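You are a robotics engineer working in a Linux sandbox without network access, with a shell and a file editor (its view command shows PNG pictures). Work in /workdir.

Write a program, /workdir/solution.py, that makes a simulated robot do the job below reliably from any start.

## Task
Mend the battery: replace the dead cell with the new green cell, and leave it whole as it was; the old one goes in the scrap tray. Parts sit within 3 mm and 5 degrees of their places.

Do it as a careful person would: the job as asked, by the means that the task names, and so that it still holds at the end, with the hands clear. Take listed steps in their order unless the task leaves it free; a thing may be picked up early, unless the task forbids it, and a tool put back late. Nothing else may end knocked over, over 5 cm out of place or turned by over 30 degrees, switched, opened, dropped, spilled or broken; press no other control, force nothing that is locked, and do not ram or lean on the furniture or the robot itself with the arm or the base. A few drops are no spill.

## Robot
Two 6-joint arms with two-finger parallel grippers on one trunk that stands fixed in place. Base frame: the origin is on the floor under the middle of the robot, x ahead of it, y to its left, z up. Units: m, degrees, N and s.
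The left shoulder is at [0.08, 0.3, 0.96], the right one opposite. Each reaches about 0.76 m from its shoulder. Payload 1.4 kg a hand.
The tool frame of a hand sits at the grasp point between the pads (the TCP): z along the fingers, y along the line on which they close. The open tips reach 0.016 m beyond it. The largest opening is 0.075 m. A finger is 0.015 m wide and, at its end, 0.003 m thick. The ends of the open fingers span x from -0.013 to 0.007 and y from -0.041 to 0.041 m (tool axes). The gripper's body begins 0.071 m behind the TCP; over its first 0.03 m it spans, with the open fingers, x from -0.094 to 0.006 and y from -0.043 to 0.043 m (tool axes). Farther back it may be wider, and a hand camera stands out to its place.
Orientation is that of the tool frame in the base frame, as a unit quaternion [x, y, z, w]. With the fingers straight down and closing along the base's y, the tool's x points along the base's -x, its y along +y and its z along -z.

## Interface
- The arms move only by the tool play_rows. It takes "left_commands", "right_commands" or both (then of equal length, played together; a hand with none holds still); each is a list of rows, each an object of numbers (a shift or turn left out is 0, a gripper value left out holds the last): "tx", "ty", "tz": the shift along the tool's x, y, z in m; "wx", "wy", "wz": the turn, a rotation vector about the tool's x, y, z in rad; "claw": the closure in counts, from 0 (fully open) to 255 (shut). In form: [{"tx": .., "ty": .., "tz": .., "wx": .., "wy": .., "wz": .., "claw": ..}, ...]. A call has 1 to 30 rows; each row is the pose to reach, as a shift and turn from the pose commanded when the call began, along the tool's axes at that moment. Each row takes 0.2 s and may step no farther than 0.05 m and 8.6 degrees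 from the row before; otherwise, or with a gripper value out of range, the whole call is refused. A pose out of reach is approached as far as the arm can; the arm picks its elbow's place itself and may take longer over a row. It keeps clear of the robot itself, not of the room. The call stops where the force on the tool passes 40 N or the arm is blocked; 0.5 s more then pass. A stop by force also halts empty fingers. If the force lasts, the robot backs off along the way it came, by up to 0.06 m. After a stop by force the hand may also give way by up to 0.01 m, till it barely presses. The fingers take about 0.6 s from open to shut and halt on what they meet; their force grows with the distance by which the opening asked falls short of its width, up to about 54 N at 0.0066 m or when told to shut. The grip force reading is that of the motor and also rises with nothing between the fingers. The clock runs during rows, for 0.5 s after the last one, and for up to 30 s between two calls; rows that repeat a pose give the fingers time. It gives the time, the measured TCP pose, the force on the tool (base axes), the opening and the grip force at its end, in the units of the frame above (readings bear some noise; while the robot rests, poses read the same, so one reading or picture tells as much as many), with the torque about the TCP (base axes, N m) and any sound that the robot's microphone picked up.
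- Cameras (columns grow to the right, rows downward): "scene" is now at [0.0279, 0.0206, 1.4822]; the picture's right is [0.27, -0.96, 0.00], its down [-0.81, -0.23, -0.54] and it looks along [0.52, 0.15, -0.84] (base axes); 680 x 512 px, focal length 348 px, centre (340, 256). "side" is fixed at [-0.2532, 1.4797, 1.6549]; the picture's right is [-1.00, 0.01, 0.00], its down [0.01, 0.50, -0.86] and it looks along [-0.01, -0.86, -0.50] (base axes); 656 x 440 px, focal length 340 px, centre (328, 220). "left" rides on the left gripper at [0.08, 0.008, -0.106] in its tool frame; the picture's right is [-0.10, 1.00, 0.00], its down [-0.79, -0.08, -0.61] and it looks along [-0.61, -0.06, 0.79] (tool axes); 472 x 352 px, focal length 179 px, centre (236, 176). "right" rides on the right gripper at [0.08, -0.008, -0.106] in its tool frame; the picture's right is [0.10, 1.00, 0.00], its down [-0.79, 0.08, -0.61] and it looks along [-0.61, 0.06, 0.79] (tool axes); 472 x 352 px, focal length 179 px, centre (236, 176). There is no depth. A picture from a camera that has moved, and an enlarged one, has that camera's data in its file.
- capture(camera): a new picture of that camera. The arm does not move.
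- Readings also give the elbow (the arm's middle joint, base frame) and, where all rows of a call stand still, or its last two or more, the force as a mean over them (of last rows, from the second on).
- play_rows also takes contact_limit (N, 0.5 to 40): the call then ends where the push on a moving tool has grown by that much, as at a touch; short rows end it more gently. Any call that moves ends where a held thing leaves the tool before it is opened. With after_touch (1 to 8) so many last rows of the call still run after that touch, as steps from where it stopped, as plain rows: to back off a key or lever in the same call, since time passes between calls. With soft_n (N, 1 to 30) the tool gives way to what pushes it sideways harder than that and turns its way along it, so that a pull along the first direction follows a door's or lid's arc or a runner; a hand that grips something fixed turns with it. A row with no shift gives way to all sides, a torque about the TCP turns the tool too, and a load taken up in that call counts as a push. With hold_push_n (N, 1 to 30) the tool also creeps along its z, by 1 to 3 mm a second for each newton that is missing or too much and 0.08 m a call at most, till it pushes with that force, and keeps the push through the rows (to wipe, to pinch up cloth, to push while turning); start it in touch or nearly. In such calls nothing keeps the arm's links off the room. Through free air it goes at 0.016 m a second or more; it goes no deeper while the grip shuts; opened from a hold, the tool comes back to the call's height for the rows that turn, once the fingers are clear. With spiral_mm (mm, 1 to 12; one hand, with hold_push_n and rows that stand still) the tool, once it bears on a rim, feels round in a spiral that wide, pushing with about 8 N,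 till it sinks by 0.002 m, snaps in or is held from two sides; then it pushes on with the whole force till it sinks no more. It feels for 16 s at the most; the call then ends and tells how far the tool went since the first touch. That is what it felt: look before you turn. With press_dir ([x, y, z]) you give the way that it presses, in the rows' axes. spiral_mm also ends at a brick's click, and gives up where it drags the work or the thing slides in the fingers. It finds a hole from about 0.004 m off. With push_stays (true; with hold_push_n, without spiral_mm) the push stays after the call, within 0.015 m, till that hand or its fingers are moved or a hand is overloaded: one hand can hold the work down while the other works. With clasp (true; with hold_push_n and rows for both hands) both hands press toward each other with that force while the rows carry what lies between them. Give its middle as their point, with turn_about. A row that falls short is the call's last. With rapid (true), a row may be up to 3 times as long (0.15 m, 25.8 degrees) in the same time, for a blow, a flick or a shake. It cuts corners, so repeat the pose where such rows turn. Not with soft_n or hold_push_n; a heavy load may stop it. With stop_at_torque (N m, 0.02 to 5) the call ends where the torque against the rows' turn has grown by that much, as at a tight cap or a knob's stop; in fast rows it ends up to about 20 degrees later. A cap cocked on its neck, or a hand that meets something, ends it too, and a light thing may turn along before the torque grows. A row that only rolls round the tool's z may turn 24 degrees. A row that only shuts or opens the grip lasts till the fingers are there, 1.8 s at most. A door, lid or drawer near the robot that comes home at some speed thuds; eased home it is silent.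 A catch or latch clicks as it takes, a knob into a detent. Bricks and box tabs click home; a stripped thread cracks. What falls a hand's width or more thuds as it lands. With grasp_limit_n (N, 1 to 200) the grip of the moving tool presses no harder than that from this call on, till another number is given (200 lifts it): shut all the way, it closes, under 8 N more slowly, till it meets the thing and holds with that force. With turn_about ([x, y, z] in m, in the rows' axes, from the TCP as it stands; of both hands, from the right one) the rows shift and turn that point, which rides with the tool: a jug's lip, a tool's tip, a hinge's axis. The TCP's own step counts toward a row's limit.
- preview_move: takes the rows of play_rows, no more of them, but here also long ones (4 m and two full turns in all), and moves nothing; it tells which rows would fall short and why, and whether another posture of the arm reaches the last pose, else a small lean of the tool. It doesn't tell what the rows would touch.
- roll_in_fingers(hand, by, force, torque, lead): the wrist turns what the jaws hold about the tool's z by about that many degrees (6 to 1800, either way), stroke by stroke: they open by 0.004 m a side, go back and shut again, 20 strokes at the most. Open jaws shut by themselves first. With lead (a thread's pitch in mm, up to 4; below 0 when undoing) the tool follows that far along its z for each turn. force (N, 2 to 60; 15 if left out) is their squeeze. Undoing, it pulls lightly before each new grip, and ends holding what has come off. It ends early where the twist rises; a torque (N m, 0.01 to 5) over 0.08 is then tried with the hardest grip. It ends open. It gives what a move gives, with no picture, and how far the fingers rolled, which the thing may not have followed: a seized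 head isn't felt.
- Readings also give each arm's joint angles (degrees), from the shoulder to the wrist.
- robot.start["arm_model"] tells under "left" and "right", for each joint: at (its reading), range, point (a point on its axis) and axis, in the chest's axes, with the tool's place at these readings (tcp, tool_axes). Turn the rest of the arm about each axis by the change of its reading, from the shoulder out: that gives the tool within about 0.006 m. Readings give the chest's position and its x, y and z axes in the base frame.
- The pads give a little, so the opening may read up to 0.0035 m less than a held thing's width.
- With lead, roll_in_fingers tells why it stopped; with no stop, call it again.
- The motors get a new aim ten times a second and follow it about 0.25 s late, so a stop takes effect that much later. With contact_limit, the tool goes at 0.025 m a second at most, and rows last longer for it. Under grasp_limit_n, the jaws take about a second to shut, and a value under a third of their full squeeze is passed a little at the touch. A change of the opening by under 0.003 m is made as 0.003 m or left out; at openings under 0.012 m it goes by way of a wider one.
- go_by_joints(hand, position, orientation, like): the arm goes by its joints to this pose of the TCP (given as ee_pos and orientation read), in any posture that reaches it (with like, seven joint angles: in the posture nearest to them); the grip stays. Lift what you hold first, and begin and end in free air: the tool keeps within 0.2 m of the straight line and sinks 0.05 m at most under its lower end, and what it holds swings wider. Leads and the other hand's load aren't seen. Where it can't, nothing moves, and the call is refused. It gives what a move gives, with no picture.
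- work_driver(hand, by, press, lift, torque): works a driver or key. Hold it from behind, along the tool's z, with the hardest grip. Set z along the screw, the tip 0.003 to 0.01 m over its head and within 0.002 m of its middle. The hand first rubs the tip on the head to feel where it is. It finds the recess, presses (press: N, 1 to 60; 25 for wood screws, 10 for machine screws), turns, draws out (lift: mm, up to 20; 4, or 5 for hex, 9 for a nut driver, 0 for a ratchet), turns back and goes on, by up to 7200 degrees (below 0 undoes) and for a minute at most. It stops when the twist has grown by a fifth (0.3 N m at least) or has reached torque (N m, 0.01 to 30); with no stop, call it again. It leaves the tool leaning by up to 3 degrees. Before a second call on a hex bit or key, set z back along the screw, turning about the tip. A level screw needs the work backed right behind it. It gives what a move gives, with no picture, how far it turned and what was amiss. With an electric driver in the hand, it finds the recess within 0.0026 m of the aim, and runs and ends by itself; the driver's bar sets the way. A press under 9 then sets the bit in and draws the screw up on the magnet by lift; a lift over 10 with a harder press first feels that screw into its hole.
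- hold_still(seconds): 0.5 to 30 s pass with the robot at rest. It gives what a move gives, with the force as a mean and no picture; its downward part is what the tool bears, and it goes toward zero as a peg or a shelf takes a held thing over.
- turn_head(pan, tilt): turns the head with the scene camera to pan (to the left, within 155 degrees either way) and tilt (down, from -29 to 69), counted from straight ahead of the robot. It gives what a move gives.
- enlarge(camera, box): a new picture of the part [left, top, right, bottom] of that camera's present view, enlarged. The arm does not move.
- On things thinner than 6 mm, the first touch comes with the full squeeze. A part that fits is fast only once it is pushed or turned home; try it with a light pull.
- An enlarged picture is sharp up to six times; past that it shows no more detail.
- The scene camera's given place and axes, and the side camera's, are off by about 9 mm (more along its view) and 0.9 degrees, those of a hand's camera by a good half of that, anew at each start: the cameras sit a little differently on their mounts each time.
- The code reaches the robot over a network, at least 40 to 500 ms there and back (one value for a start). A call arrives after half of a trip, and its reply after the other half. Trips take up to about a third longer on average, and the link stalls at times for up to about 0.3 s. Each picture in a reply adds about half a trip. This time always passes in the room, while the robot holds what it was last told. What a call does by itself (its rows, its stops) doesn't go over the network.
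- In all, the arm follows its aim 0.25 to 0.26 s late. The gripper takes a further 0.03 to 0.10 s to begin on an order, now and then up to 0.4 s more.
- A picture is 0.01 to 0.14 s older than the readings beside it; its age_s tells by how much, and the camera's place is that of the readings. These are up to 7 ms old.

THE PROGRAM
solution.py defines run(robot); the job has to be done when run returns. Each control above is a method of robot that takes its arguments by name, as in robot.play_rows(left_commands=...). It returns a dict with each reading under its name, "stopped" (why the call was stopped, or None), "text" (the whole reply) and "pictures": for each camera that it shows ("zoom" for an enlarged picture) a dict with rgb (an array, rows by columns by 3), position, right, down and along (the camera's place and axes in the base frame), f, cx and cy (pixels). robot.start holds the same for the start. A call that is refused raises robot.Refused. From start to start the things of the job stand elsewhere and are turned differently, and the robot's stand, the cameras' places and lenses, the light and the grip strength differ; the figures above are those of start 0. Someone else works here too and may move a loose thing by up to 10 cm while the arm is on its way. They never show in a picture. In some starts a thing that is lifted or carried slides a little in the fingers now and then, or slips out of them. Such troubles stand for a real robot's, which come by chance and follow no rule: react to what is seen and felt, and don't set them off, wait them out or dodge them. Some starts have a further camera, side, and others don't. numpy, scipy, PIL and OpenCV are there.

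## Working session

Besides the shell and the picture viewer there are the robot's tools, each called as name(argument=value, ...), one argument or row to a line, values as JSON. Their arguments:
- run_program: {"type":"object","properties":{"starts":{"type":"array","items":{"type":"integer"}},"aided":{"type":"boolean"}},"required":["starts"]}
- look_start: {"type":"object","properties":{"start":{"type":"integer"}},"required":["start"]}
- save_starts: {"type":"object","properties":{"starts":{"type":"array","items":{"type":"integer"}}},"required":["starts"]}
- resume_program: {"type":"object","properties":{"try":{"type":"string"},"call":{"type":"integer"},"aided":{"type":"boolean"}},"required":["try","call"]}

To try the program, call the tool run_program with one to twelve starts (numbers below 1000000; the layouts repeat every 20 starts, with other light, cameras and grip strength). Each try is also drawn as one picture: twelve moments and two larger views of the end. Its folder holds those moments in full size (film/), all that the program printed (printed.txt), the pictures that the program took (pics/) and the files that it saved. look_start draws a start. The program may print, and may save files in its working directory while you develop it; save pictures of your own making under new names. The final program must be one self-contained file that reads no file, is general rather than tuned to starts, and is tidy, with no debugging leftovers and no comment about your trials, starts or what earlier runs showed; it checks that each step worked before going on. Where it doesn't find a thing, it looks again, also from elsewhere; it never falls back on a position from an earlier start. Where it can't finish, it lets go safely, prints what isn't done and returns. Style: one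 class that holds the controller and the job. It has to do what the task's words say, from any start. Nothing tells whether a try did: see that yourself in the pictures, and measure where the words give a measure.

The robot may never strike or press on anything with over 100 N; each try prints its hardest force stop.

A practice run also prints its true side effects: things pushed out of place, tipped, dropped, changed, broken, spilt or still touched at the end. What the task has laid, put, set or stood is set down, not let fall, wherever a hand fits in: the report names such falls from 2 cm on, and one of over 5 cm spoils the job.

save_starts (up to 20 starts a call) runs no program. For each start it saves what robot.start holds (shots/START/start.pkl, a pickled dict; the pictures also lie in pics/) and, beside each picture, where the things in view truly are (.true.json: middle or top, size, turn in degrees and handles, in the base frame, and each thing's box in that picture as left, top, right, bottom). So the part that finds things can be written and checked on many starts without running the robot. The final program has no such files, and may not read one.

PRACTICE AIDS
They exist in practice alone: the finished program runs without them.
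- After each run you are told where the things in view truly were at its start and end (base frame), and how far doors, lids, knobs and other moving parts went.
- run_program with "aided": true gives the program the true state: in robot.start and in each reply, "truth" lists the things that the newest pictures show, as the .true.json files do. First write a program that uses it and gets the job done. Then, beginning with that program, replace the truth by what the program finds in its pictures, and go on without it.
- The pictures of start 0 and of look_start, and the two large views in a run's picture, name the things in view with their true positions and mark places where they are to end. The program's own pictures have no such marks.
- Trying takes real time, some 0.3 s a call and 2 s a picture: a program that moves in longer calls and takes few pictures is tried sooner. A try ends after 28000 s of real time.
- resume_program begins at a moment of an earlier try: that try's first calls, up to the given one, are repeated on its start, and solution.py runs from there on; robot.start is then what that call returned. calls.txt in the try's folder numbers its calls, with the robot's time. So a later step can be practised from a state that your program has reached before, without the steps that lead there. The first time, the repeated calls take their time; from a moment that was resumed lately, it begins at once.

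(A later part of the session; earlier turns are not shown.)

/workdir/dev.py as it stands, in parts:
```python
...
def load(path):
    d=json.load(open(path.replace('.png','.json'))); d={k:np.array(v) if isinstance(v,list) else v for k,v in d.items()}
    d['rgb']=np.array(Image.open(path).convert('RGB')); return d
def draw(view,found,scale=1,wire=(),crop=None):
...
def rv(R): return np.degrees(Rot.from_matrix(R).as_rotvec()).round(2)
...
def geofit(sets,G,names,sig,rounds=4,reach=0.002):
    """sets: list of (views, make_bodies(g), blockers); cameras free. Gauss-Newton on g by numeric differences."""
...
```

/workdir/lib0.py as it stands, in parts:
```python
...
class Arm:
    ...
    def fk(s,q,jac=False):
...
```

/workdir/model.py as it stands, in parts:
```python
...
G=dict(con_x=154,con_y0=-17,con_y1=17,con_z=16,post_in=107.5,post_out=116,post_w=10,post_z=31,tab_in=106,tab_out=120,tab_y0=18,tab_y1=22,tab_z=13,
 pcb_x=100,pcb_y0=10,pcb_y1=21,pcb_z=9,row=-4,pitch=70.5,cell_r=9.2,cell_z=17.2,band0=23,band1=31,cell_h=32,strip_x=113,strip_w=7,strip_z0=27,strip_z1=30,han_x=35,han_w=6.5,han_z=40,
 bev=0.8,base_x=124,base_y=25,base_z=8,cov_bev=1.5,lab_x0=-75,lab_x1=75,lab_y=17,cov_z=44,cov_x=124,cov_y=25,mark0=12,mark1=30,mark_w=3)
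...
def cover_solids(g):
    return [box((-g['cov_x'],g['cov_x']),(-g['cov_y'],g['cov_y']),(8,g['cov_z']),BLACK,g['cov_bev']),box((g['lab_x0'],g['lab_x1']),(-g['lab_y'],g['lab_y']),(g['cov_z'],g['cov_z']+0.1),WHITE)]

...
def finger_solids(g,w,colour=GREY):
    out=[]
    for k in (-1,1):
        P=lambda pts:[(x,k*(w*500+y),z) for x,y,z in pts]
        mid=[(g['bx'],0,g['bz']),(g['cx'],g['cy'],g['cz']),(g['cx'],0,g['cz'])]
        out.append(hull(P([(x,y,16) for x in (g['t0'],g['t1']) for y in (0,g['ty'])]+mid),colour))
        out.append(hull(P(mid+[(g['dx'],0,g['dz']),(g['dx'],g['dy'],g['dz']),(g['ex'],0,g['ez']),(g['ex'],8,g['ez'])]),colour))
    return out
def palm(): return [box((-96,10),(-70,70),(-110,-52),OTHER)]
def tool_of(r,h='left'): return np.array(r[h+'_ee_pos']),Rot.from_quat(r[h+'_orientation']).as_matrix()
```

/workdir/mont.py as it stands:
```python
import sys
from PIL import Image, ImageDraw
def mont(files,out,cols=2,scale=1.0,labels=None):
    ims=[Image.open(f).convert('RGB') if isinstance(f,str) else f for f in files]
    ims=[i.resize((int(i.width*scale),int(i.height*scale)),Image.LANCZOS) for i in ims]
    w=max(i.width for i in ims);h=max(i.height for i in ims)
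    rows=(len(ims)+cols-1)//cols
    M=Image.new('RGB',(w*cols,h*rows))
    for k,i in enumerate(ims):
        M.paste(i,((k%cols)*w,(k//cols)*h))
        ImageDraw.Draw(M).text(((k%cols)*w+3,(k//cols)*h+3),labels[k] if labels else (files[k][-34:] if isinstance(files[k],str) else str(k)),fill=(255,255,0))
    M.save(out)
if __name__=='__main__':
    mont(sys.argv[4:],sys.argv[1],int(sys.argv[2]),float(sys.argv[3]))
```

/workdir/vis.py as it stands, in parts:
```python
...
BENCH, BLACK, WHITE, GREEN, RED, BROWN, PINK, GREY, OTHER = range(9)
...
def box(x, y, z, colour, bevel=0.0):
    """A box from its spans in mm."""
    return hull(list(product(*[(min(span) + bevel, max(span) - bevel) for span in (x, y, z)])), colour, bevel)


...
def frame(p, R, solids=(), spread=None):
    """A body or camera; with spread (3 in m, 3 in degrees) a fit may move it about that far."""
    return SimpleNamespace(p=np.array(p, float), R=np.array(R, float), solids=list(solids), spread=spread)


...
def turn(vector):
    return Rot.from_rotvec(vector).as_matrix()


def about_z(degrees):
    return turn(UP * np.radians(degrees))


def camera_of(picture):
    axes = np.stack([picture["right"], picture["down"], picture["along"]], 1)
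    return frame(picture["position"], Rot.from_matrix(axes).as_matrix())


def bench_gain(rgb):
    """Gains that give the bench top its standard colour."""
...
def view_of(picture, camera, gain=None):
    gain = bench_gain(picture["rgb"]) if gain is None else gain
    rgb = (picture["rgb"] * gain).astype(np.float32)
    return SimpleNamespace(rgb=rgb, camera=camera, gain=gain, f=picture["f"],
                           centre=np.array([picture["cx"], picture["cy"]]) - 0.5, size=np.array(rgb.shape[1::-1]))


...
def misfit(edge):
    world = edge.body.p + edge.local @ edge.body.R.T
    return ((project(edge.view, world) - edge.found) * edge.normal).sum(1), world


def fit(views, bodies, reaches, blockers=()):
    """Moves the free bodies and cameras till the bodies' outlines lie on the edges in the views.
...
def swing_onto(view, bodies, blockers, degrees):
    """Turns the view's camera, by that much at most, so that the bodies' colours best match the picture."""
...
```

View /workdir/v/a.png

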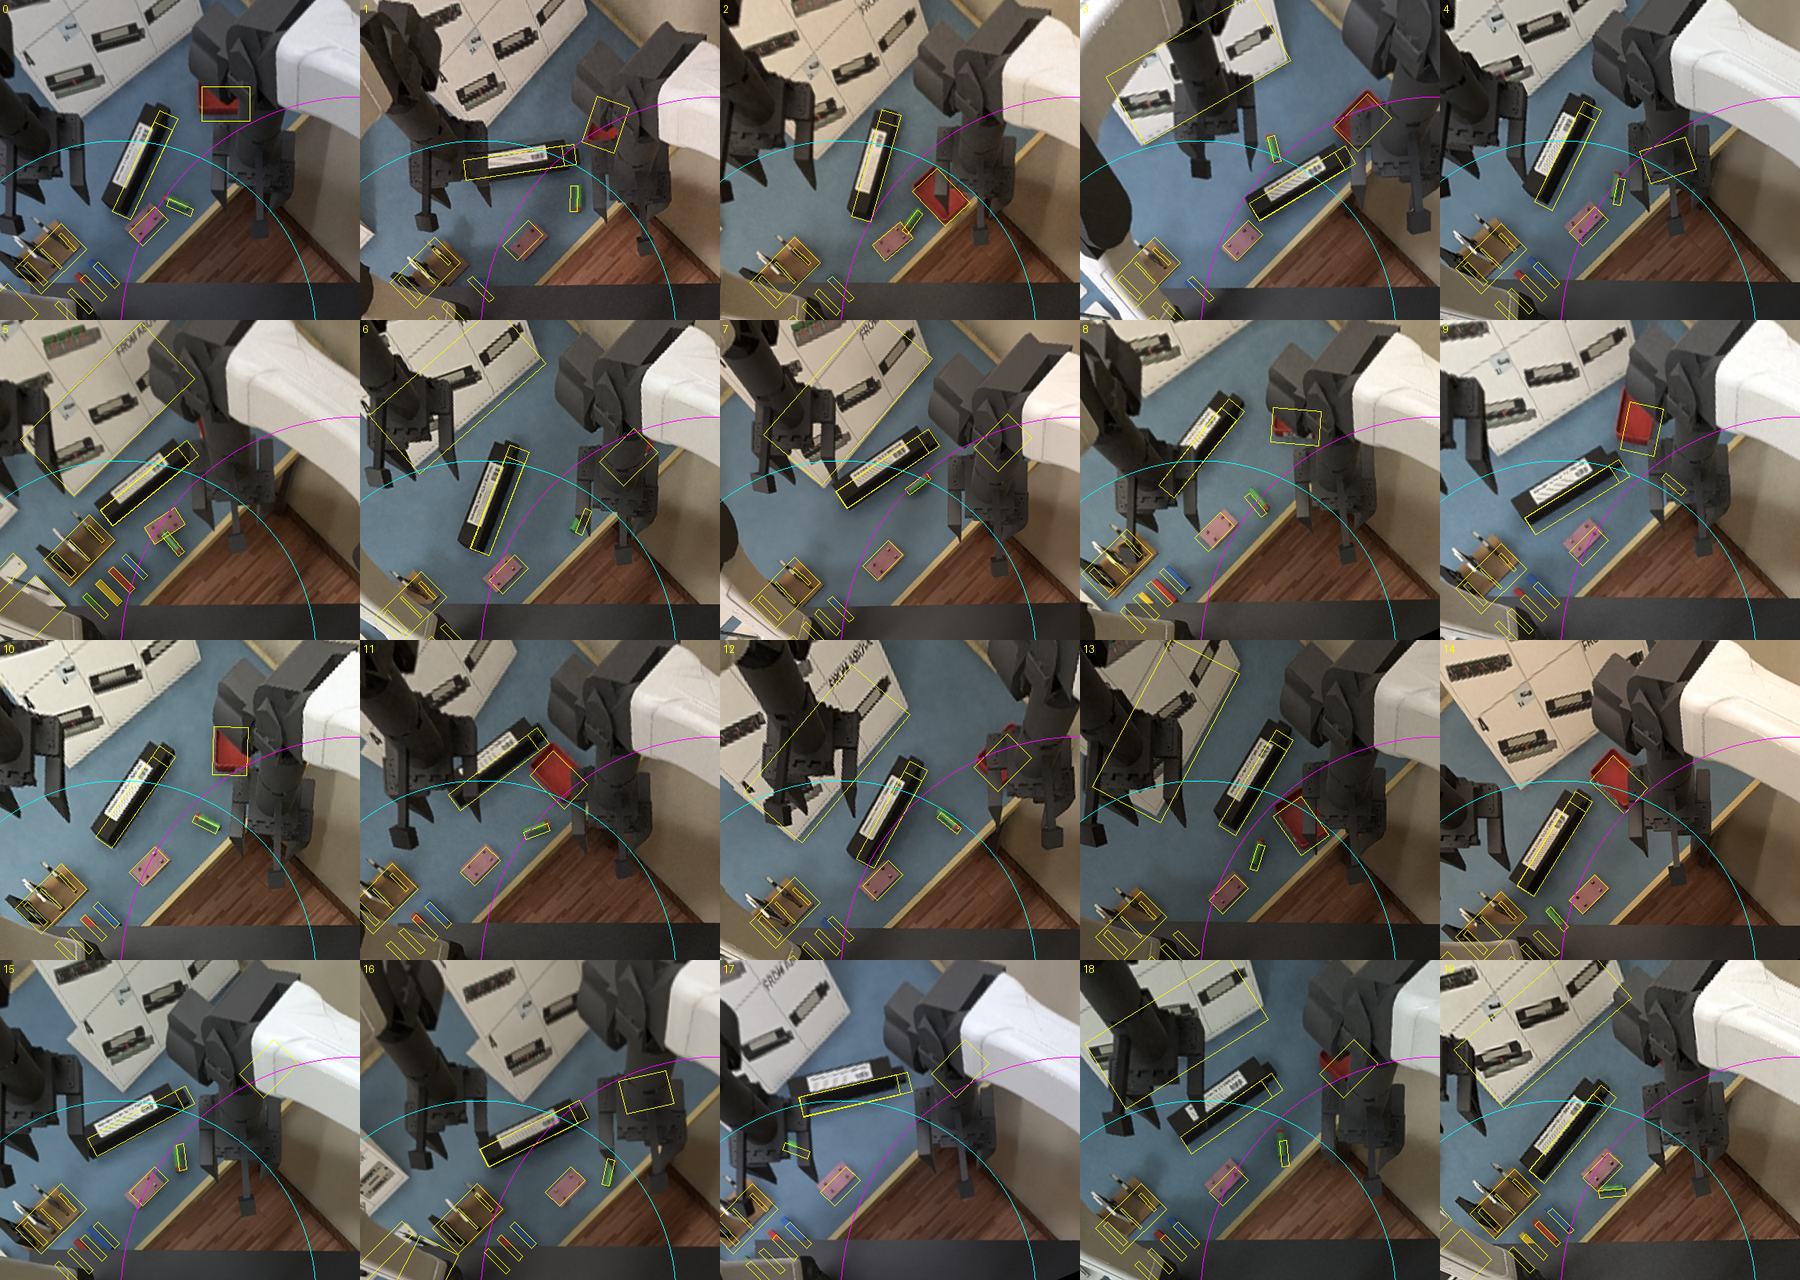

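```bash
cd /workdir && cat >> model.py <<'E'
G.update(t0=-3.5,t1=6.2,ty=2.6,bx=-11.6,bz=9.0,cx=6.6,cy=7.1,cz=-10.5,dx=5.7,dy=26.9,dz=-56,ex=-60.3,ez=-62)
def closed_solids(g):
    return [box((-g['base_x'],g['base_x']),(-g['base_y'],g['base_y']),(0,g['base_z']+1),BLACK,g['bev']),box((120,g['con_x']),(g['con_y0'],g['con_y1']),(0,g['con_z']),BLACK,g['bev'])]+cover_solids(g)
E
cat > t5.py <<'E'
from dev import *
from model import *
from mont import mont
ims=[];sets=[]
for s in (3,6,14):
    D=pickle.load(open(f'runs/014_start{s}/data.pkl','rb'))
    t=D['truth']['black battery cover']; print(t['centre'],t['yaw'],D['truth']['battery shell']['centre'],D['truth']['battery shell']['yaw'])
    p=np.r_[t['centre'][:2],0.74]; R=about_z(t['yaw'])
    for d in D['data'][:-4]+D['data'][-1:]:
        cam=camera_of(d['pics'][0]); c0=camera_of(d['pics'][0]); g=bench_gain(d['pics'][0]['rgb'])
        vs=[view_of(x,cam,g) for x in d['pics']]
        body=frame(p,R,closed_solids(G)); bl=[]
        if d['cam']=='left':
            tp,tR=tool_of(d['r']); bl=[frame(tp,tR,finger_solids(G,d['r']['left_width'],OTHER)+palm())]
            cam.spread=[0.01]*3+[4]*3
            swing_onto(vs[0],[body],bl,9)
            bl[0].R=cam.R@c0.R.T@tR; bl[0].p=cam.p+cam.R@c0.R.T@(tp-cam.p)
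            found=fit(vs[:1],[body],[0.015,0.01,0.005,0.003],bl)
        else:
            cam.spread=[0.01]*3+[1]*3
            found=fit(vs[:2],[body],[0.025,0.015,0.01,0.005,0.003],bl)
        found=fit(vs,[body],[0.003,0.002],bl)
        print(s,d['cam'],round(body.score,2),body.count,((cam.p-c0.p)*1000).round(1),rv(cam.R@c0.R.T))
        ims.append(draw(vs[-1 if d['cam']=='scene' else 0],found,1,[body]).resize((472,352)))
        sets.append((vs,p,R,bl,body.score,d,s))
pickle.dump(sets,open('v/sets5.pkl','wb'))
mont(ims[:15],'v/a.png',5,0.75)
E
time python t5.py
```

```text
[0.434, 0.057, 0.766] -59.0 [0.441, 0.044, 0.755] -59.0
3 left 0.96 161 [9.2 0.1 5.5] [1.64 3.09 4.81]
3 left 0.96 101 [ 1.7  5.  -0.5] [0.46 3.92 3.88]
3 left 0.89 73 [-2.4  5.4 -1.3] [1.51 1.12 4.26]
3 left 0.95 249 [-0.9  9.5 -2.3] [1.51 1.67 4.64]
3 left 0.91 90 [-1.6  9.9 -3.3] [1.48 1.04 4.62]
3 left 0.99 89 [2.7 4.8 0.7] [1.08 2.67 4.17]
3 left 0.94 278 [-0.7 10.5 -4.7] [1.47 1.63 4.49]
3 left 0.87 52 [ 5.9 -1.2  5.3] [1.04 3.23 4.4 ]
3 left 0.94 68 [-1.7  5.2 -1.8] [-0.67  2.56  4.  ]
3 left 0.96 218 [-0.6  5.9 -0.5] [0.88 3.56 4.34]
3 left 0.89 91 [4.8 1.3 3.5] [-0.39  3.96  3.84]
3 left 0.81 91 [10.5  2.4  3.4] [0.31 3.38 4.31]
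3 left 0.92 203 [3.5 2.2 3.8] [-0.    3.76  4.36]
3 left 0.95 105 [ 1.8  8.2 -0.2] [0.5  3.24 4.28]
3 scene 0.96 714 [8.4 3.2 2.1] [-0.4   0.23 -0.19]
[0.435, 0.256, 0.766] -21.0 [0.449, 0.251, 0.755] -21.0
6 left 1.0 208 [-0.1 -1.1  0.7] [ 0.73 -0.38  0.58]
6 left 0.81 106 [-2.4 -4.1  2.3] [ 1.1  -0.89  0.38]
6 left 1.0 76 [-2.2  0.5 -1.1] [ 0.39 -0.93  0.21]
6 left 0.89 231 [-0.1  5.   0.9] [-0.55  0.07  0.33]
6 left 0.92 93 [ 1.8  6.2 -2.5] [-0.55 -0.48  0.25]
6 left 0.98 79 [ 2.1 -4.   0. ] [1.04 0.13 0.08]
6 left 0.9 230 [-1.   4.  -0.2] [-0.75 -0.18  0.1 ]
6 left 0.91 96 [-0.8  2.3 -2.8] [ 0.34 -1.21  0.35]
6 left 0.87 84 [2.5 3.4 4.3] [-1.05  0.82  0.22]
6 left 0.99 242 [1.4 0.7 1.5] [0.25 0.08 0.55]
6 left 0.96 78 [-1.8  1.  -2.6] [ 0.67 -1.07  0.3 ]
6 left 0.82 77 [-0.6  6.3 -0.8] [-0.93 -0.33  0.52]
6 left 1.0 246 [ 0.5 -1.1 -1.2] [ 0.69 -0.5   0.32]
6 left 0.86 86 [-1.3  6.5  0.6] [-0.92 -0.22  0.23]
6 scene 0.93 653 [  6.5 -10.    3.2] [-0.37  0.57  0.23]
[0.378, 0.321, 0.766] -32.0 [0.39, 0.313, 0.755] -32.0
14 left 0.98 287 [  5.3   8.  -10.3] [ 1.83 -2.01  1.6 ]
14 left 0.95 91 [ 4.9 -7.3 -3.8] [ 1.6  -1.72  1.76]
14 left 0.99 103 [ 1.6 -5.2 -8.1] [ 0.57 -3.1   1.26]
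14 left 0.73 174 [ 6.9 12.6 -2.6] [ 1.04 -2.13  1.83]
14 left 0.93 95 [ 9.   0.6 -5.8] [ 0.96 -2.04  1.92]
14 left 0.83 104 [ 3.7 10.  -9.8] [ 1.7  -1.78  1.32]
14 left 0.91 335 [ 6.2 -4.4 -2.4] [ 1.02 -1.47  2.25]
14 left 0.94 88 [ 5.  -7.2 -1. ] [ 1.2  -1.31  2.04]
14 left 1.0 75 [ 2.6 -5.4 -5.4] [ 0.55 -2.53  1.73]
14 left 0.96 255 [10.3  3.1 -2.7] [ 0.75 -2.17  1.95]
14 left 0.94 100 [ 7.9  7.4 -6.8] [ 1.52 -1.54  1.56]
14 left 1.0 96 [ 4.5 -4.9 -5.4] [ 1.34 -1.53  1.7 ]
14 left 0.9 243 [ 7.4 -0.2 -8. ] [ 1.54 -1.88  1.58]
14 left 0.98 80 [10.6  5.3 -0.5] [ 0.33 -2.22  2.36]
14 scene 0.97 698 [10.8  3.2 -3.2] [-0.05  0.46  0.52]
real	0m11.993s
user	0m17.432s
sys	0m1.512s
```

View /workdir/v/a.png

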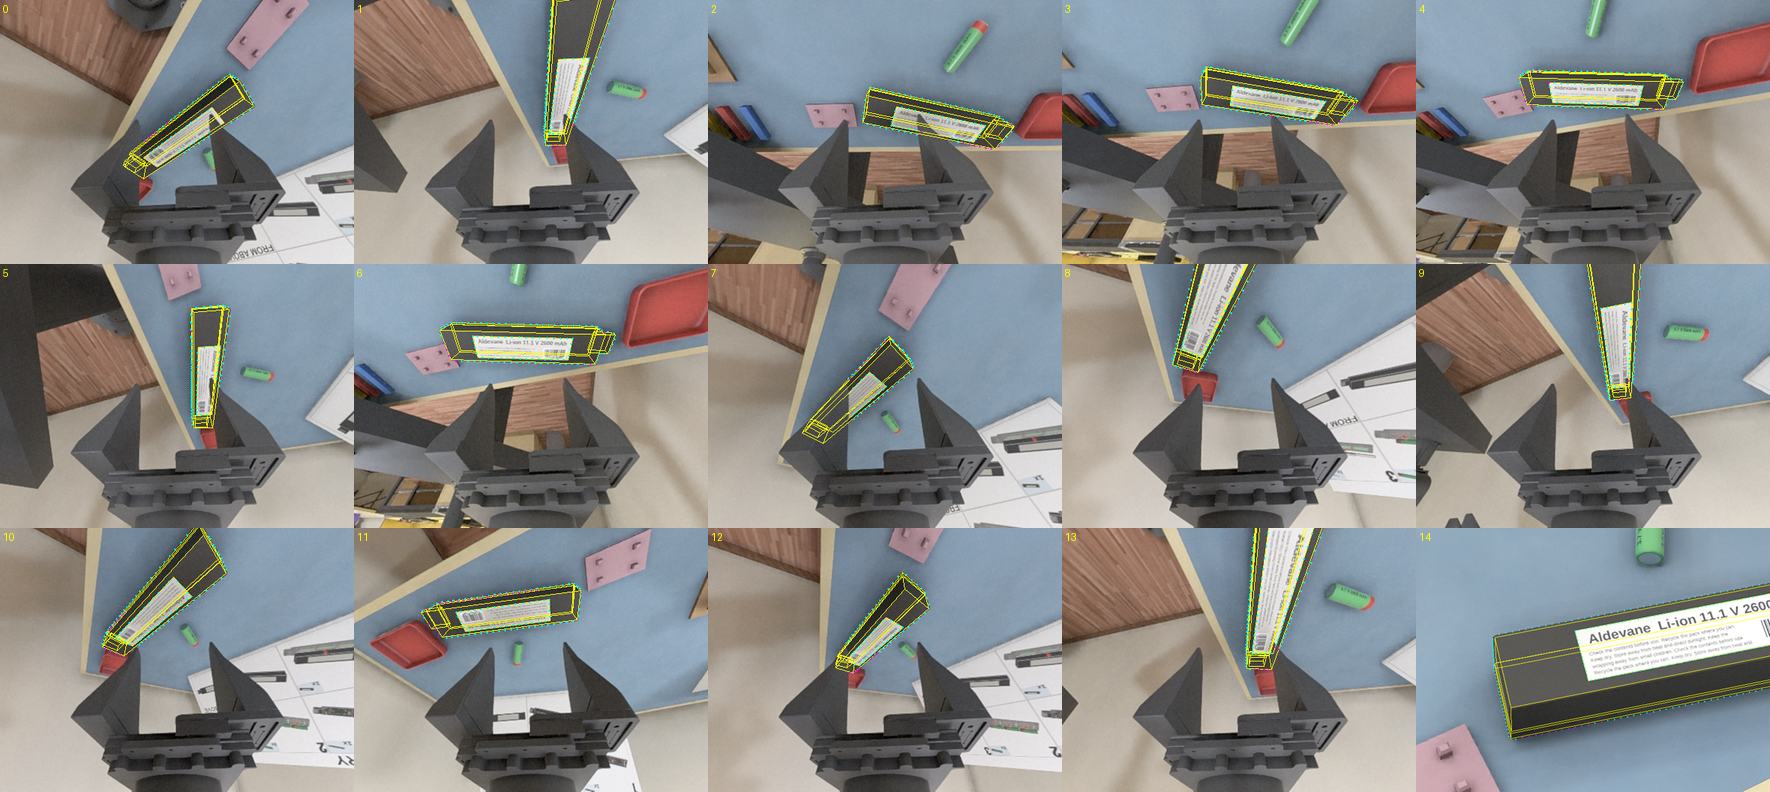

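```bash
cd /workdir && cat > t6.py <<'E'
from dev import *
from model import *
S=pickle.load(open('v/sets5.pkl','rb'))
sets=[]
for vs,p,R,bl,sc,d,s in S:
    cam=vs[0].camera; cam.spread=[0.02]*3+[4]*3; cam.home=(cam.p.copy(),cam.R.copy())
    if len(vs)>1: sets.append((vs,(lambda g,p=p,R=R:[frame(p,R,closed_solids(g))]),bl))
geofit(sets,G,'con_x con_y0 con_y1 con_z base_x base_y cov_y cov_z cov_bev lab_x0 lab_x1 lab_y bev'.split(),dict(bev=0.7,cov_bev=1,base_x=0.5,base_y=0.5),rounds=5,reach=0.002)
E
time python t6.py
```

```text
0 5716 rms mm 0.281
1 5739 rms mm 0.259
2 5619 rms mm 0.25
3 5625 rms mm 0.254
4 5485 rms mm 0.256
con_x=155.07(±0.45), con_y0=-16.11(±0.28), con_y1=17.75(±0.43), con_z=18.13(±0.80), base_x=123.87(±0.12), base_y=23.79(±0.17), cov_y=24.96(±0.06), cov_z=46.68(±0.38), cov_bev=1.07(±0.22), lab_x0=-75.34(±0.14), lab_x1=75.06(±0.16), lab_y=17.24(±0.04), bev=2.14(±0.57)
real	0m5.137s
user	0m5.169s
sys	0m0.132s
```

```bash
cd /workdir && cat > t7.py <<'E'
from dev import *
from model import *
from lib0 import Arm
from scipy.optimize import least_squares
import sys
S=pickle.load(open('v/sets5.pkl','rb'))
G.update(lab_y=17.2)
def info(found,cam):
    H=np.zeros((6,6))
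    for e in found:
        er,world=misfit(e); loc=(world-cam.p)@cam.R
        sl=np.c_[e.normal,-(e.normal*loc[:,:2]).sum(1)/loc[:,2]]; sl=(sl*e.view.f/loc[:,2:])@cam.R.T
        J=np.c_[sl,np.cross(world-cam.p,sl)]; w=e.good/np.hypot(1,0.0007*e.view.f/loc[:,2])**2
        H+=J.T@(J*w[:,None])
    return H
for s in (3,6,14):
    D=pickle.load(open(f'runs/014_start{s}/data.pkl','rb'))
    A=Arm(D['model']['left'],np.array([0,0,0.96]))
    # mount from fingers
    d=D['data'][-4]; p,R=tool_of(d['r']); c=camera_of(d['pics'][0]); m0=(R.T@(c.p-p),R.T@c.R)
    R0=np.diag([-1.,1,-1]); p0=np.array([0,0,1.2]); cam=frame(p0+R0@m0[0],R0@m0[1],spread=[0.004]*3+[0.4]*3)
    vs=[view_of(x,cam) for x in d['pics']]; b=[frame(p0,R0,finger_solids(G,d['r']['left_width']))]; bl=[frame(p0,R0,palm())]
    fit(vs,b,[0.012,0.008,0.004,0.002],bl); mf=(R0.T@(cam.p-p0),R0.T@cam.R)
    print('start',s,'mount by fingers',((mf[0]-m0[0])*1000).round(1),rv(mf[1]@m0[1].T))
    obs=[]
    for vs,p,R,bl,sc,d,ss in S:
        if ss!=s or d['cam']!='left': continue
        cam=vs[0].camera; cam.spread=[0.03]*3+[8]*3; body=frame(p,R,closed_solids(G))
        found=fit(vs,[body],[0.003,0.002],bl); H=info(found,cam)
        q=np.radians(np.array(d['r']['left_joint angles'])[A.idx]); tp,tR=tool_of(d['r'])
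        fp,fR=A.fk(q)
        obs.append((q,tp,tR,cam.p.copy(),cam.R.copy(),np.linalg.cholesky(H+1e-6*np.eye(6)).T,p+[0,0,0.04]))
    print(' fk vs reading',np.abs([A.fk(o[0])[0]-o[1] for o in obs]).max(0).round(4))
    def pred(x,o):
        q,tp,tR=o[:3]
        _,_,J,P=A.fk(q,True)
        p0,R0=A.fk(q)
        # gravity torque from a mass at the hand and one on the forearm
        tau=J[:3].T@np.array([0,0,-1.])
        p1,R1=A.fk(q+x[:6]+x[15:21]*tau)
        p=tp+p1-p0+x[12:15]; R=R1@R0.T@tR
        return p+R@(m0[0]+x[6:9]),R@turn(x[9:12])@m0[1],p,R
    for name,sig in (('offsets',np.r_[[0.04]*6,[0.005]*3,[0.01]*3,[1e-6]*3,[1e-6]*6]),('+base',np.r_[[0.04]*6,[0.005]*3,[0.01]*3,[0.005]*3,[1e-6]*6]),('+sag',np.r_[[0.04]*6,[0.005]*3,[0.01]*3,[0.005]*3,[0.1]*6])):
        def res(x):
            out=[x/sig]
            for o in obs:
                p,R=pred(x,o)[:2]; out.append(o[5]@np.r_[p-o[3],Rot.from_matrix(R@o[4].T).as_rotvec()])
            return np.concatenate(out)
        r=least_squares(res,np.zeros(21),x_scale=sig); x=r.x
        # error as seen at the battery
        E=[]
        for o in obs:
            p,R=pred(x,o)[:2]; E.append((p+R@o[4].T@(o[6]-o[3])-o[6])*1000)
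        print(f' {name}: chi2 {2*r.cost:.0f} dq',np.degrees(x[:6]).round(1),'mount',(x[6:9]*1000).round(1),np.degrees(x[9:12]).round(1),'base',(x[12:15]*1000).round(1),'sag',x[15:].round(3),'rms',np.std(E,0).round(1))
    print(' tcp err',np.array([(pred(x,o)[2]-o[1])*1000 for o in obs[:5]]).round(1).tolist())
    print(' rot err',np.array([rv(pred(x,o)[3]@o[2].T) for o in obs[:5]]).round(1).tolist())
E
time python t7.py
```

```text
start 3 mount by fingers [0.8 2.9 0.7] [ 0.05 -0.08 -0.17]
 fk vs reading [0.0005 0.0005 0.0005]
 offsets: chi2 1679 dq [-1.   2.1 -0.9  1.3  0.2  3.5] mount [-0.9  6.7 -9.1] [ 0.6  0.3 -0. ] base [ 0.  0. -0.] sag [-0. -0.  0.  0.  0.  0.] rms [0.9 1.4 1.4]
 +base: chi2 1010 dq [-0.5  0.3 -1.   3.3 -0.4  3.8] mount [ 0.1  4.5 -5.9] [ 0.   0.1 -0.2] base [  8.4   2.5 -10. ] sag [ 0. -0. -0. -0.  0.  0.] rms [0.7 1.2 0.8]
 +sag: chi2 993 dq [-0.3 -0.1 -0.2  3.2 -0.5  3.9] mount [ -1.    4.  -10.3] [-0.1  0.1 -0.3] base [ 10.3   2.9 -14.4] sag [-0.     0.006 -0.024 -0.043 -0.069  0.001] rms [0.6 1.2 0.8]
 tcp err [[1.2, 6.7, -9.7], [0.3, 7.5, -13.3], [0.2, 11.4, -12.8], [-0.1, 11.7, -12.4], [0.9, 13.1, -12.6]]
 rot err [[1.4, 2.6, 4.2], [0.5, 3.4, 3.8], [1.0, 2.1, 4.2], [1.3, 2.5, 4.2], [1.4, 2.2, 4.2]]
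start 6 mount by fingers [-1.8  1.8  0.8] [-0.28 -0.04  0.17]
 fk vs reading [0.0005 0.0004 0.0005]
 offsets: chi2 1273 dq [-0.3  0.2 -0.3  0.3 -0.5  0.4] mount [-0.5  3.8 -2.4] [-0.1  0.1  0.2] base [ 0.  0. -0.] sag [ 0.  0.  0.  0. -0. -0.] rms [1.5 1.  1. ]
 +base: chi2 862 dq [ 0.2 -0.1  0.4  0.5 -1.   0.6] mount [-1.   1.2 -2.8] [-0.8  0.   0. ] base [6.4 4.1 0.8] sag [ 0.  0. -0. -0.  0. -0.] rms [1.  0.9 1.8]
 +sag: chi2 571 dq [ 0.5 -5.8  5.3 -0.3 -0.5  1. ] mount [-4.2  2.3 -2.6] [-0.6  0.6  0. ] base [13.6  3.2 -5.8] sag [-0.     0.132 -0.144  0.076  0.122 -0.048] rms [1.1 0.8 1.6]
 tcp err [[-1.6, 3.9, -1.9], [-1.4, 1.8, -1.6], [0.2, 0.1, -0.4], [-0.5, 1.3, -1.8], [-0.5, 1.5, -0.2]]
 rot err [[-0.8, 0.1, 0.5], [-0.6, 0.0, 0.5], [-0.6, 0.3, 0.5], [-0.9, 0.1, 0.2], [-0.5, 0.2, 0.5]]
start 14 mount by fingers [-9.7  0.7  7. ] [ 0.14 -0.1  -0.19]
 fk vs reading [0.0006 0.0003 0.0005]
 offsets: chi2 939 dq [ 0.4 -0.8  0.9 -1.4  1.9  1.9] mount [-8.   1.4  5.1] [ 0.3 -0.6 -0.4] base [-0. -0.  0.] sag [ 0.  0. -0. -0.  0.  0.] rms [0.6 0.9 1.5]
 +base: chi2 541 dq [ 0.1 -0.1  0.4 -2.5  2.1  1.6] mount [-10.6   1.2   2.2] [ 0.2  0.1 -0.2] base [-7.  -3.6 -0.1] sag [-0.  0. -0. -0.  0. -0.] rms [0.3 0.8 0.6]
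 +sag: chi2 477 dq [ 0.1 -1.6  1.5 -3.   1.9  1.6] mount [-10.9   1.2   4.3] [ 0.1  0.3 -0.2] base [-4.6 -2.5  2.4] sag [ 0.     0.046 -0.     0.     0.083 -0.007] rms [0.2 0.7 0.7]
 tcp err [[1.5, 2.7, -1.8], [-1.4, 2.2, 1.3], [0.2, 0.5, 0.3], [1.4, 2.5, 1.1], [0.8, 1.0, 0.0]]
 rot err [[2.2, -2.0, 1.6], [1.9, -1.9, 1.8], [1.4, -2.6, 1.5], [1.8, -2.9, 1.7], [1.6, -2.5, 1.7]]
real	0m6.844s
user	0m6.801s
sys	0m0.153s
```

```bash
cd /workdir && python - <<'E'
import pickle,numpy as np,json
d=pickle.load(open('shots/3/start.pkl','rb'))
print(d.keys())
m=d['arm_model']['left']
for k in m: print(k,m[k])
print({k:(v if k!='rgb' else v.shape) for k,v in d['pictures']['left'].items()})
print(d['left_ee_pos'],d['left_orientation'],d['left_joint angles'],d['left_force'],d['left_moment'])
D=pickle.load(open('runs/014_start3/data.pkl','rb'))
for k in ('battery shell','black battery cover','scrap tray','green cell','leaflet'): print(D['truth'].get(k))
print({k:(v if k!='rgb' else v.shape) for k,v in D['data'][0]['pics'][1].items()})
for s in range(20):
    d=pickle.load(open(f'shots/{s}/start.pkl','rb')); print(s,d['head pan, tilt'],np.round(d['left_ee_pos'],2),np.round(d['right_ee_pos'],2),list(d['pictures']),d['pictures']['scene']['rgb'].shape,round(d['pictures']['scene']['f']),d['pictures']['left']['rgb'].shape,round(d['pictures']['left']['f']))
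E
```

```text
dict_keys(['stopped', 'text', 't', 'left_ee_pos', 'left_orientation', 'left_force', 'left_moment', 'left_width', 'left_grasp_force', 'left_joint angles', 'left_elbow', 'right_ee_pos', 'right_orientation', 'right_force', 'right_moment', 'right_width', 'right_grasp_force', 'right_joint angles', 'right_elbow', 'chest position', 'chest axes', 'head pan, tilt', 'pictures', 'arm_model'])
at [21.4, 21.09, 0.0, 84.64, 73.99, 90.15, 21.07]
range [[-148.0, 173.0], [-88.0, 118.0], [0.0, 0.0], [2.0, 175.0], [-88.0, 88.0], [2.0, 178.0], [-118.0, 118.0]]
point [[0.06, 0.3, -0.0409], [0.0786, 0.2927, 0.0], [0.0786, 0.2927, 0.0], [0.167, 0.258, 0.2463], [0.4018, 0.166, 0.2377], [0.4389, 0.1515, 0.1639], [0.4023, 0.1659, 0.1284]]
axis [[0.0, 0.0, -1.0], [0.3649, 0.9311, 0.0], [0.0, 0.0, 0.0], [0.3649, 0.9311, 0.0], [0.3649, 0.9311, 0.0], [0.931, -0.3649, 0.005], [-0.0056, -0.0006, 1.0]]
slides [False, False, False, False, False, False, False]
tcp [0.3591, 0.1663, -0.0029]
tool_axes [[-1.0, 0.0058, -0.0056], [0.0058, 1.0, 0.0006], [0.0056, 0.0006, -1.0]]
{'position': array([0.2799, 0.1753, 1.0628]), 'right': array([0.1029, 0.9947, 0.0013]), 'down': array([ 0.7822, -0.0817,  0.6177]), 'along': array([ 0.6145, -0.0626, -0.7864]), 'f': 179.4, 'cx': 236.0, 'cy': 176.0, 'age_s': 0.054, 'rgb': (352, 472, 3)}
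[0.3591, 0.1662, 0.957] [0.003, 1.0, 0.0, 0.003] [21.4, 21.1, 0.0, 84.6, 74.0, 90.1, 21.1] [0.4, -0.4, -0.3] [-0.01, -0.02, -0.02]
{'name': 'battery shell', 'centre': [0.441, 0.044, 0.755], 'size': [0.278, 0.05, 0.031], 'yaw': -59.0, 'tilt': 0, 'foot_top_z': [0.74, 0.771]}
{'name': 'black battery cover', 'centre': [0.434, 0.057, 0.766], 'size': [0.248, 0.05, 0.036], 'yaw': -59.0, 'tilt': 0, 'foot_top_z': [0.748, 0.784]}
{'name': 'scrap tray', 'centre': [0.593, -0.107, 0.752], 'size': [0.12, 0.085, 0.025], 'yaw': -45.0, 'tilt': 0, 'foot_top_z': [0.74, 0.765]}
{'name': 'green cell', 'centre': [0.527, 0.114, 0.749], 'size': [0.065, 0.018, 0.018], 'yaw': 15.0, 'tilt': 0, 'foot_top_z': [0.74, 0.758]}
{'name': 'leaflet', 'centre': [0.245, 0.811, 0.873], 'size': [0.42, 0.193, 0.265], 'yaw': -45.0, 'tilt': 0, 'foot_top_z': [0.74, 1.005]}
{'position': array([0.2859, 0.0729, 0.9622]), 'right': array([ 0.256 ,  0.9666, -0.0027]), 'down': array([ 0.7773, -0.2042,  0.5951]), 'along': array([ 0.5746, -0.1544, -0.8037]), 'f': 358.9, 'cx': 236.0, 'cy': 292.0, 'age_s': 0.025, 'rgb': (352, 472, 3)}
0 [15.6, 57.2] [0.29 0.31 0.96] [ 0.27 -0.01  0.96] ['scene', 'right', 'left', 'side'] (512, 680, 3) 348 (352, 472, 3) 179
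1 [6.5, 57.8] [0.3  0.26 0.96] [ 0.27 -0.05  0.96] ['scene', 'right', 'left', 'side'] (512, 680, 3) 302 (352, 472, 3) 179
2 [16.0, 57.7] [0.28 0.28 1.03] [ 0.27 -0.02  0.96] ['scene', 'right', 'left', 'side'] (512, 680, 3) 292 (352, 472, 3) 179
3 [18.8, 54.2] [0.36 0.17 0.96] [ 0.26 -0.09  1.02] ['scene', 'right', 'left', 'side'] (512, 680, 3) 283 (352, 472, 3) 179
4 [21.6, 55.9] [0.31 0.3  0.99] [0.27 0.03 0.96] ['scene', 'right', 'left', 'side'] (512, 680, 3) 267 (352, 472, 3) 179
5 [15.0, 57.3] [0.32 0.34 1.01] [0.27 0.02 0.98] ['scene', 'right', 'left', 'side'] (512, 680, 3) 340 (352, 472, 3) 179
6 [19.2, 58.8] [0.37 0.29 0.96] [ 0.27 -0.03  0.96] ['scene', 'right', 'left', 'side'] (512, 680, 3) 305 (352, 472, 3) 179
7 [12.1, 55.2] [0.38 0.27 0.96] [ 0.27 -0.05  0.96] ['scene', 'right', 'left', 'side'] (512, 680, 3) 353 (352, 472, 3) 179
8 [24.3, 53.3] [0.28 0.28 0.96] [ 0.27 -0.01  0.96] ['scene', 'right', 'left', 'side'] (512, 680, 3) 305 (352, 472, 3) 179
9 [21.8, 56.6] [0.29 0.33 1.03] [ 0.27 -0.01  0.96] ['scene', 'right', 'left', 'side'] (512, 680, 3) 307 (352, 472, 3) 179
10 [16.9, 56.3] [0.31 0.33 1.01] [ 0.27 -0.03  0.96] ['scene', 'right', 'left', 'side'] (512, 680, 3) 254 (352, 472, 3) 179
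11 [18.2, 55.1] [0.3  0.25 1.01] [ 0.27 -0.    0.96] ['scene', 'right', 'left', 'side'] (512, 680, 3) 291 (352, 472, 3) 179
12 [10.8, 58.3] [0.33 0.22 0.98] [ 0.32 -0.1   0.96] ['scene', 'right', 'left', 'side'] (512, 680, 3) 260 (352, 472, 3) 179
13 [17.9, 57.6] [0.29 0.27 1.  ] [ 0.27 -0.03  0.96] ['scene', 'right', 'left', 'side'] (512, 680, 3) 345 (352, 472, 3) 179
14 [30.7, 61.1] [0.25 0.35 0.96] [0.27 0.03 0.96] ['scene', 'right', 'left', 'side'] (512, 680, 3) 350 (352, 472, 3) 179
15 [16.5, 56.5] [0.28 0.28 1.02] [ 0.27 -0.    0.96] ['scene', 'right', 'left', 'side'] (512, 680, 3) 332 (352, 472, 3) 179
16 [-1.2, 60.3] [0.31 0.24 0.96] [ 0.27 -0.06  1.  ] ['scene', 'right', 'left', 'side'] (512, 680, 3) 266 (352, 472, 3) 179
17 [23.1, 52.9] [0.25 0.3  0.96] [0.27 0.01 0.96] ['scene', 'right', 'left', 'side'] (512, 680, 3) 302 (352, 472, 3) 179
18 [10.3, 56.7] [0.32 0.23 1.  ] [ 0.27 -0.05  0.96] ['scene', 'right', 'left', 'side'] (512, 680, 3) 326 (352, 472, 3) 179
19 [14.7, 59.1] [0.35 0.39 0.96] [ 0.27 -0.    0.96] ['scene', 'right', 'left', 'side'] (512, 680, 3) 260 (352, 472, 3) 179
```

```bash
cd /workdir && python mont.py v/a.png 2 1.2 runs/009_start3/pics/047_zoom.png runs/009_start3/pics/049_zoom.png runs/013_start3/pics/117*.png runs/013_start3/pics/118*.png; ls runs/013_start3/film | head -20
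```

```text
00_54s.png
01_60s.png
02_66s.png
03_72s.png
04_73s.png
05_79s.png
06_84s.png
07_90s.png
08_95s.png
09_101s.png
10_108s.png
11_109s.png
```

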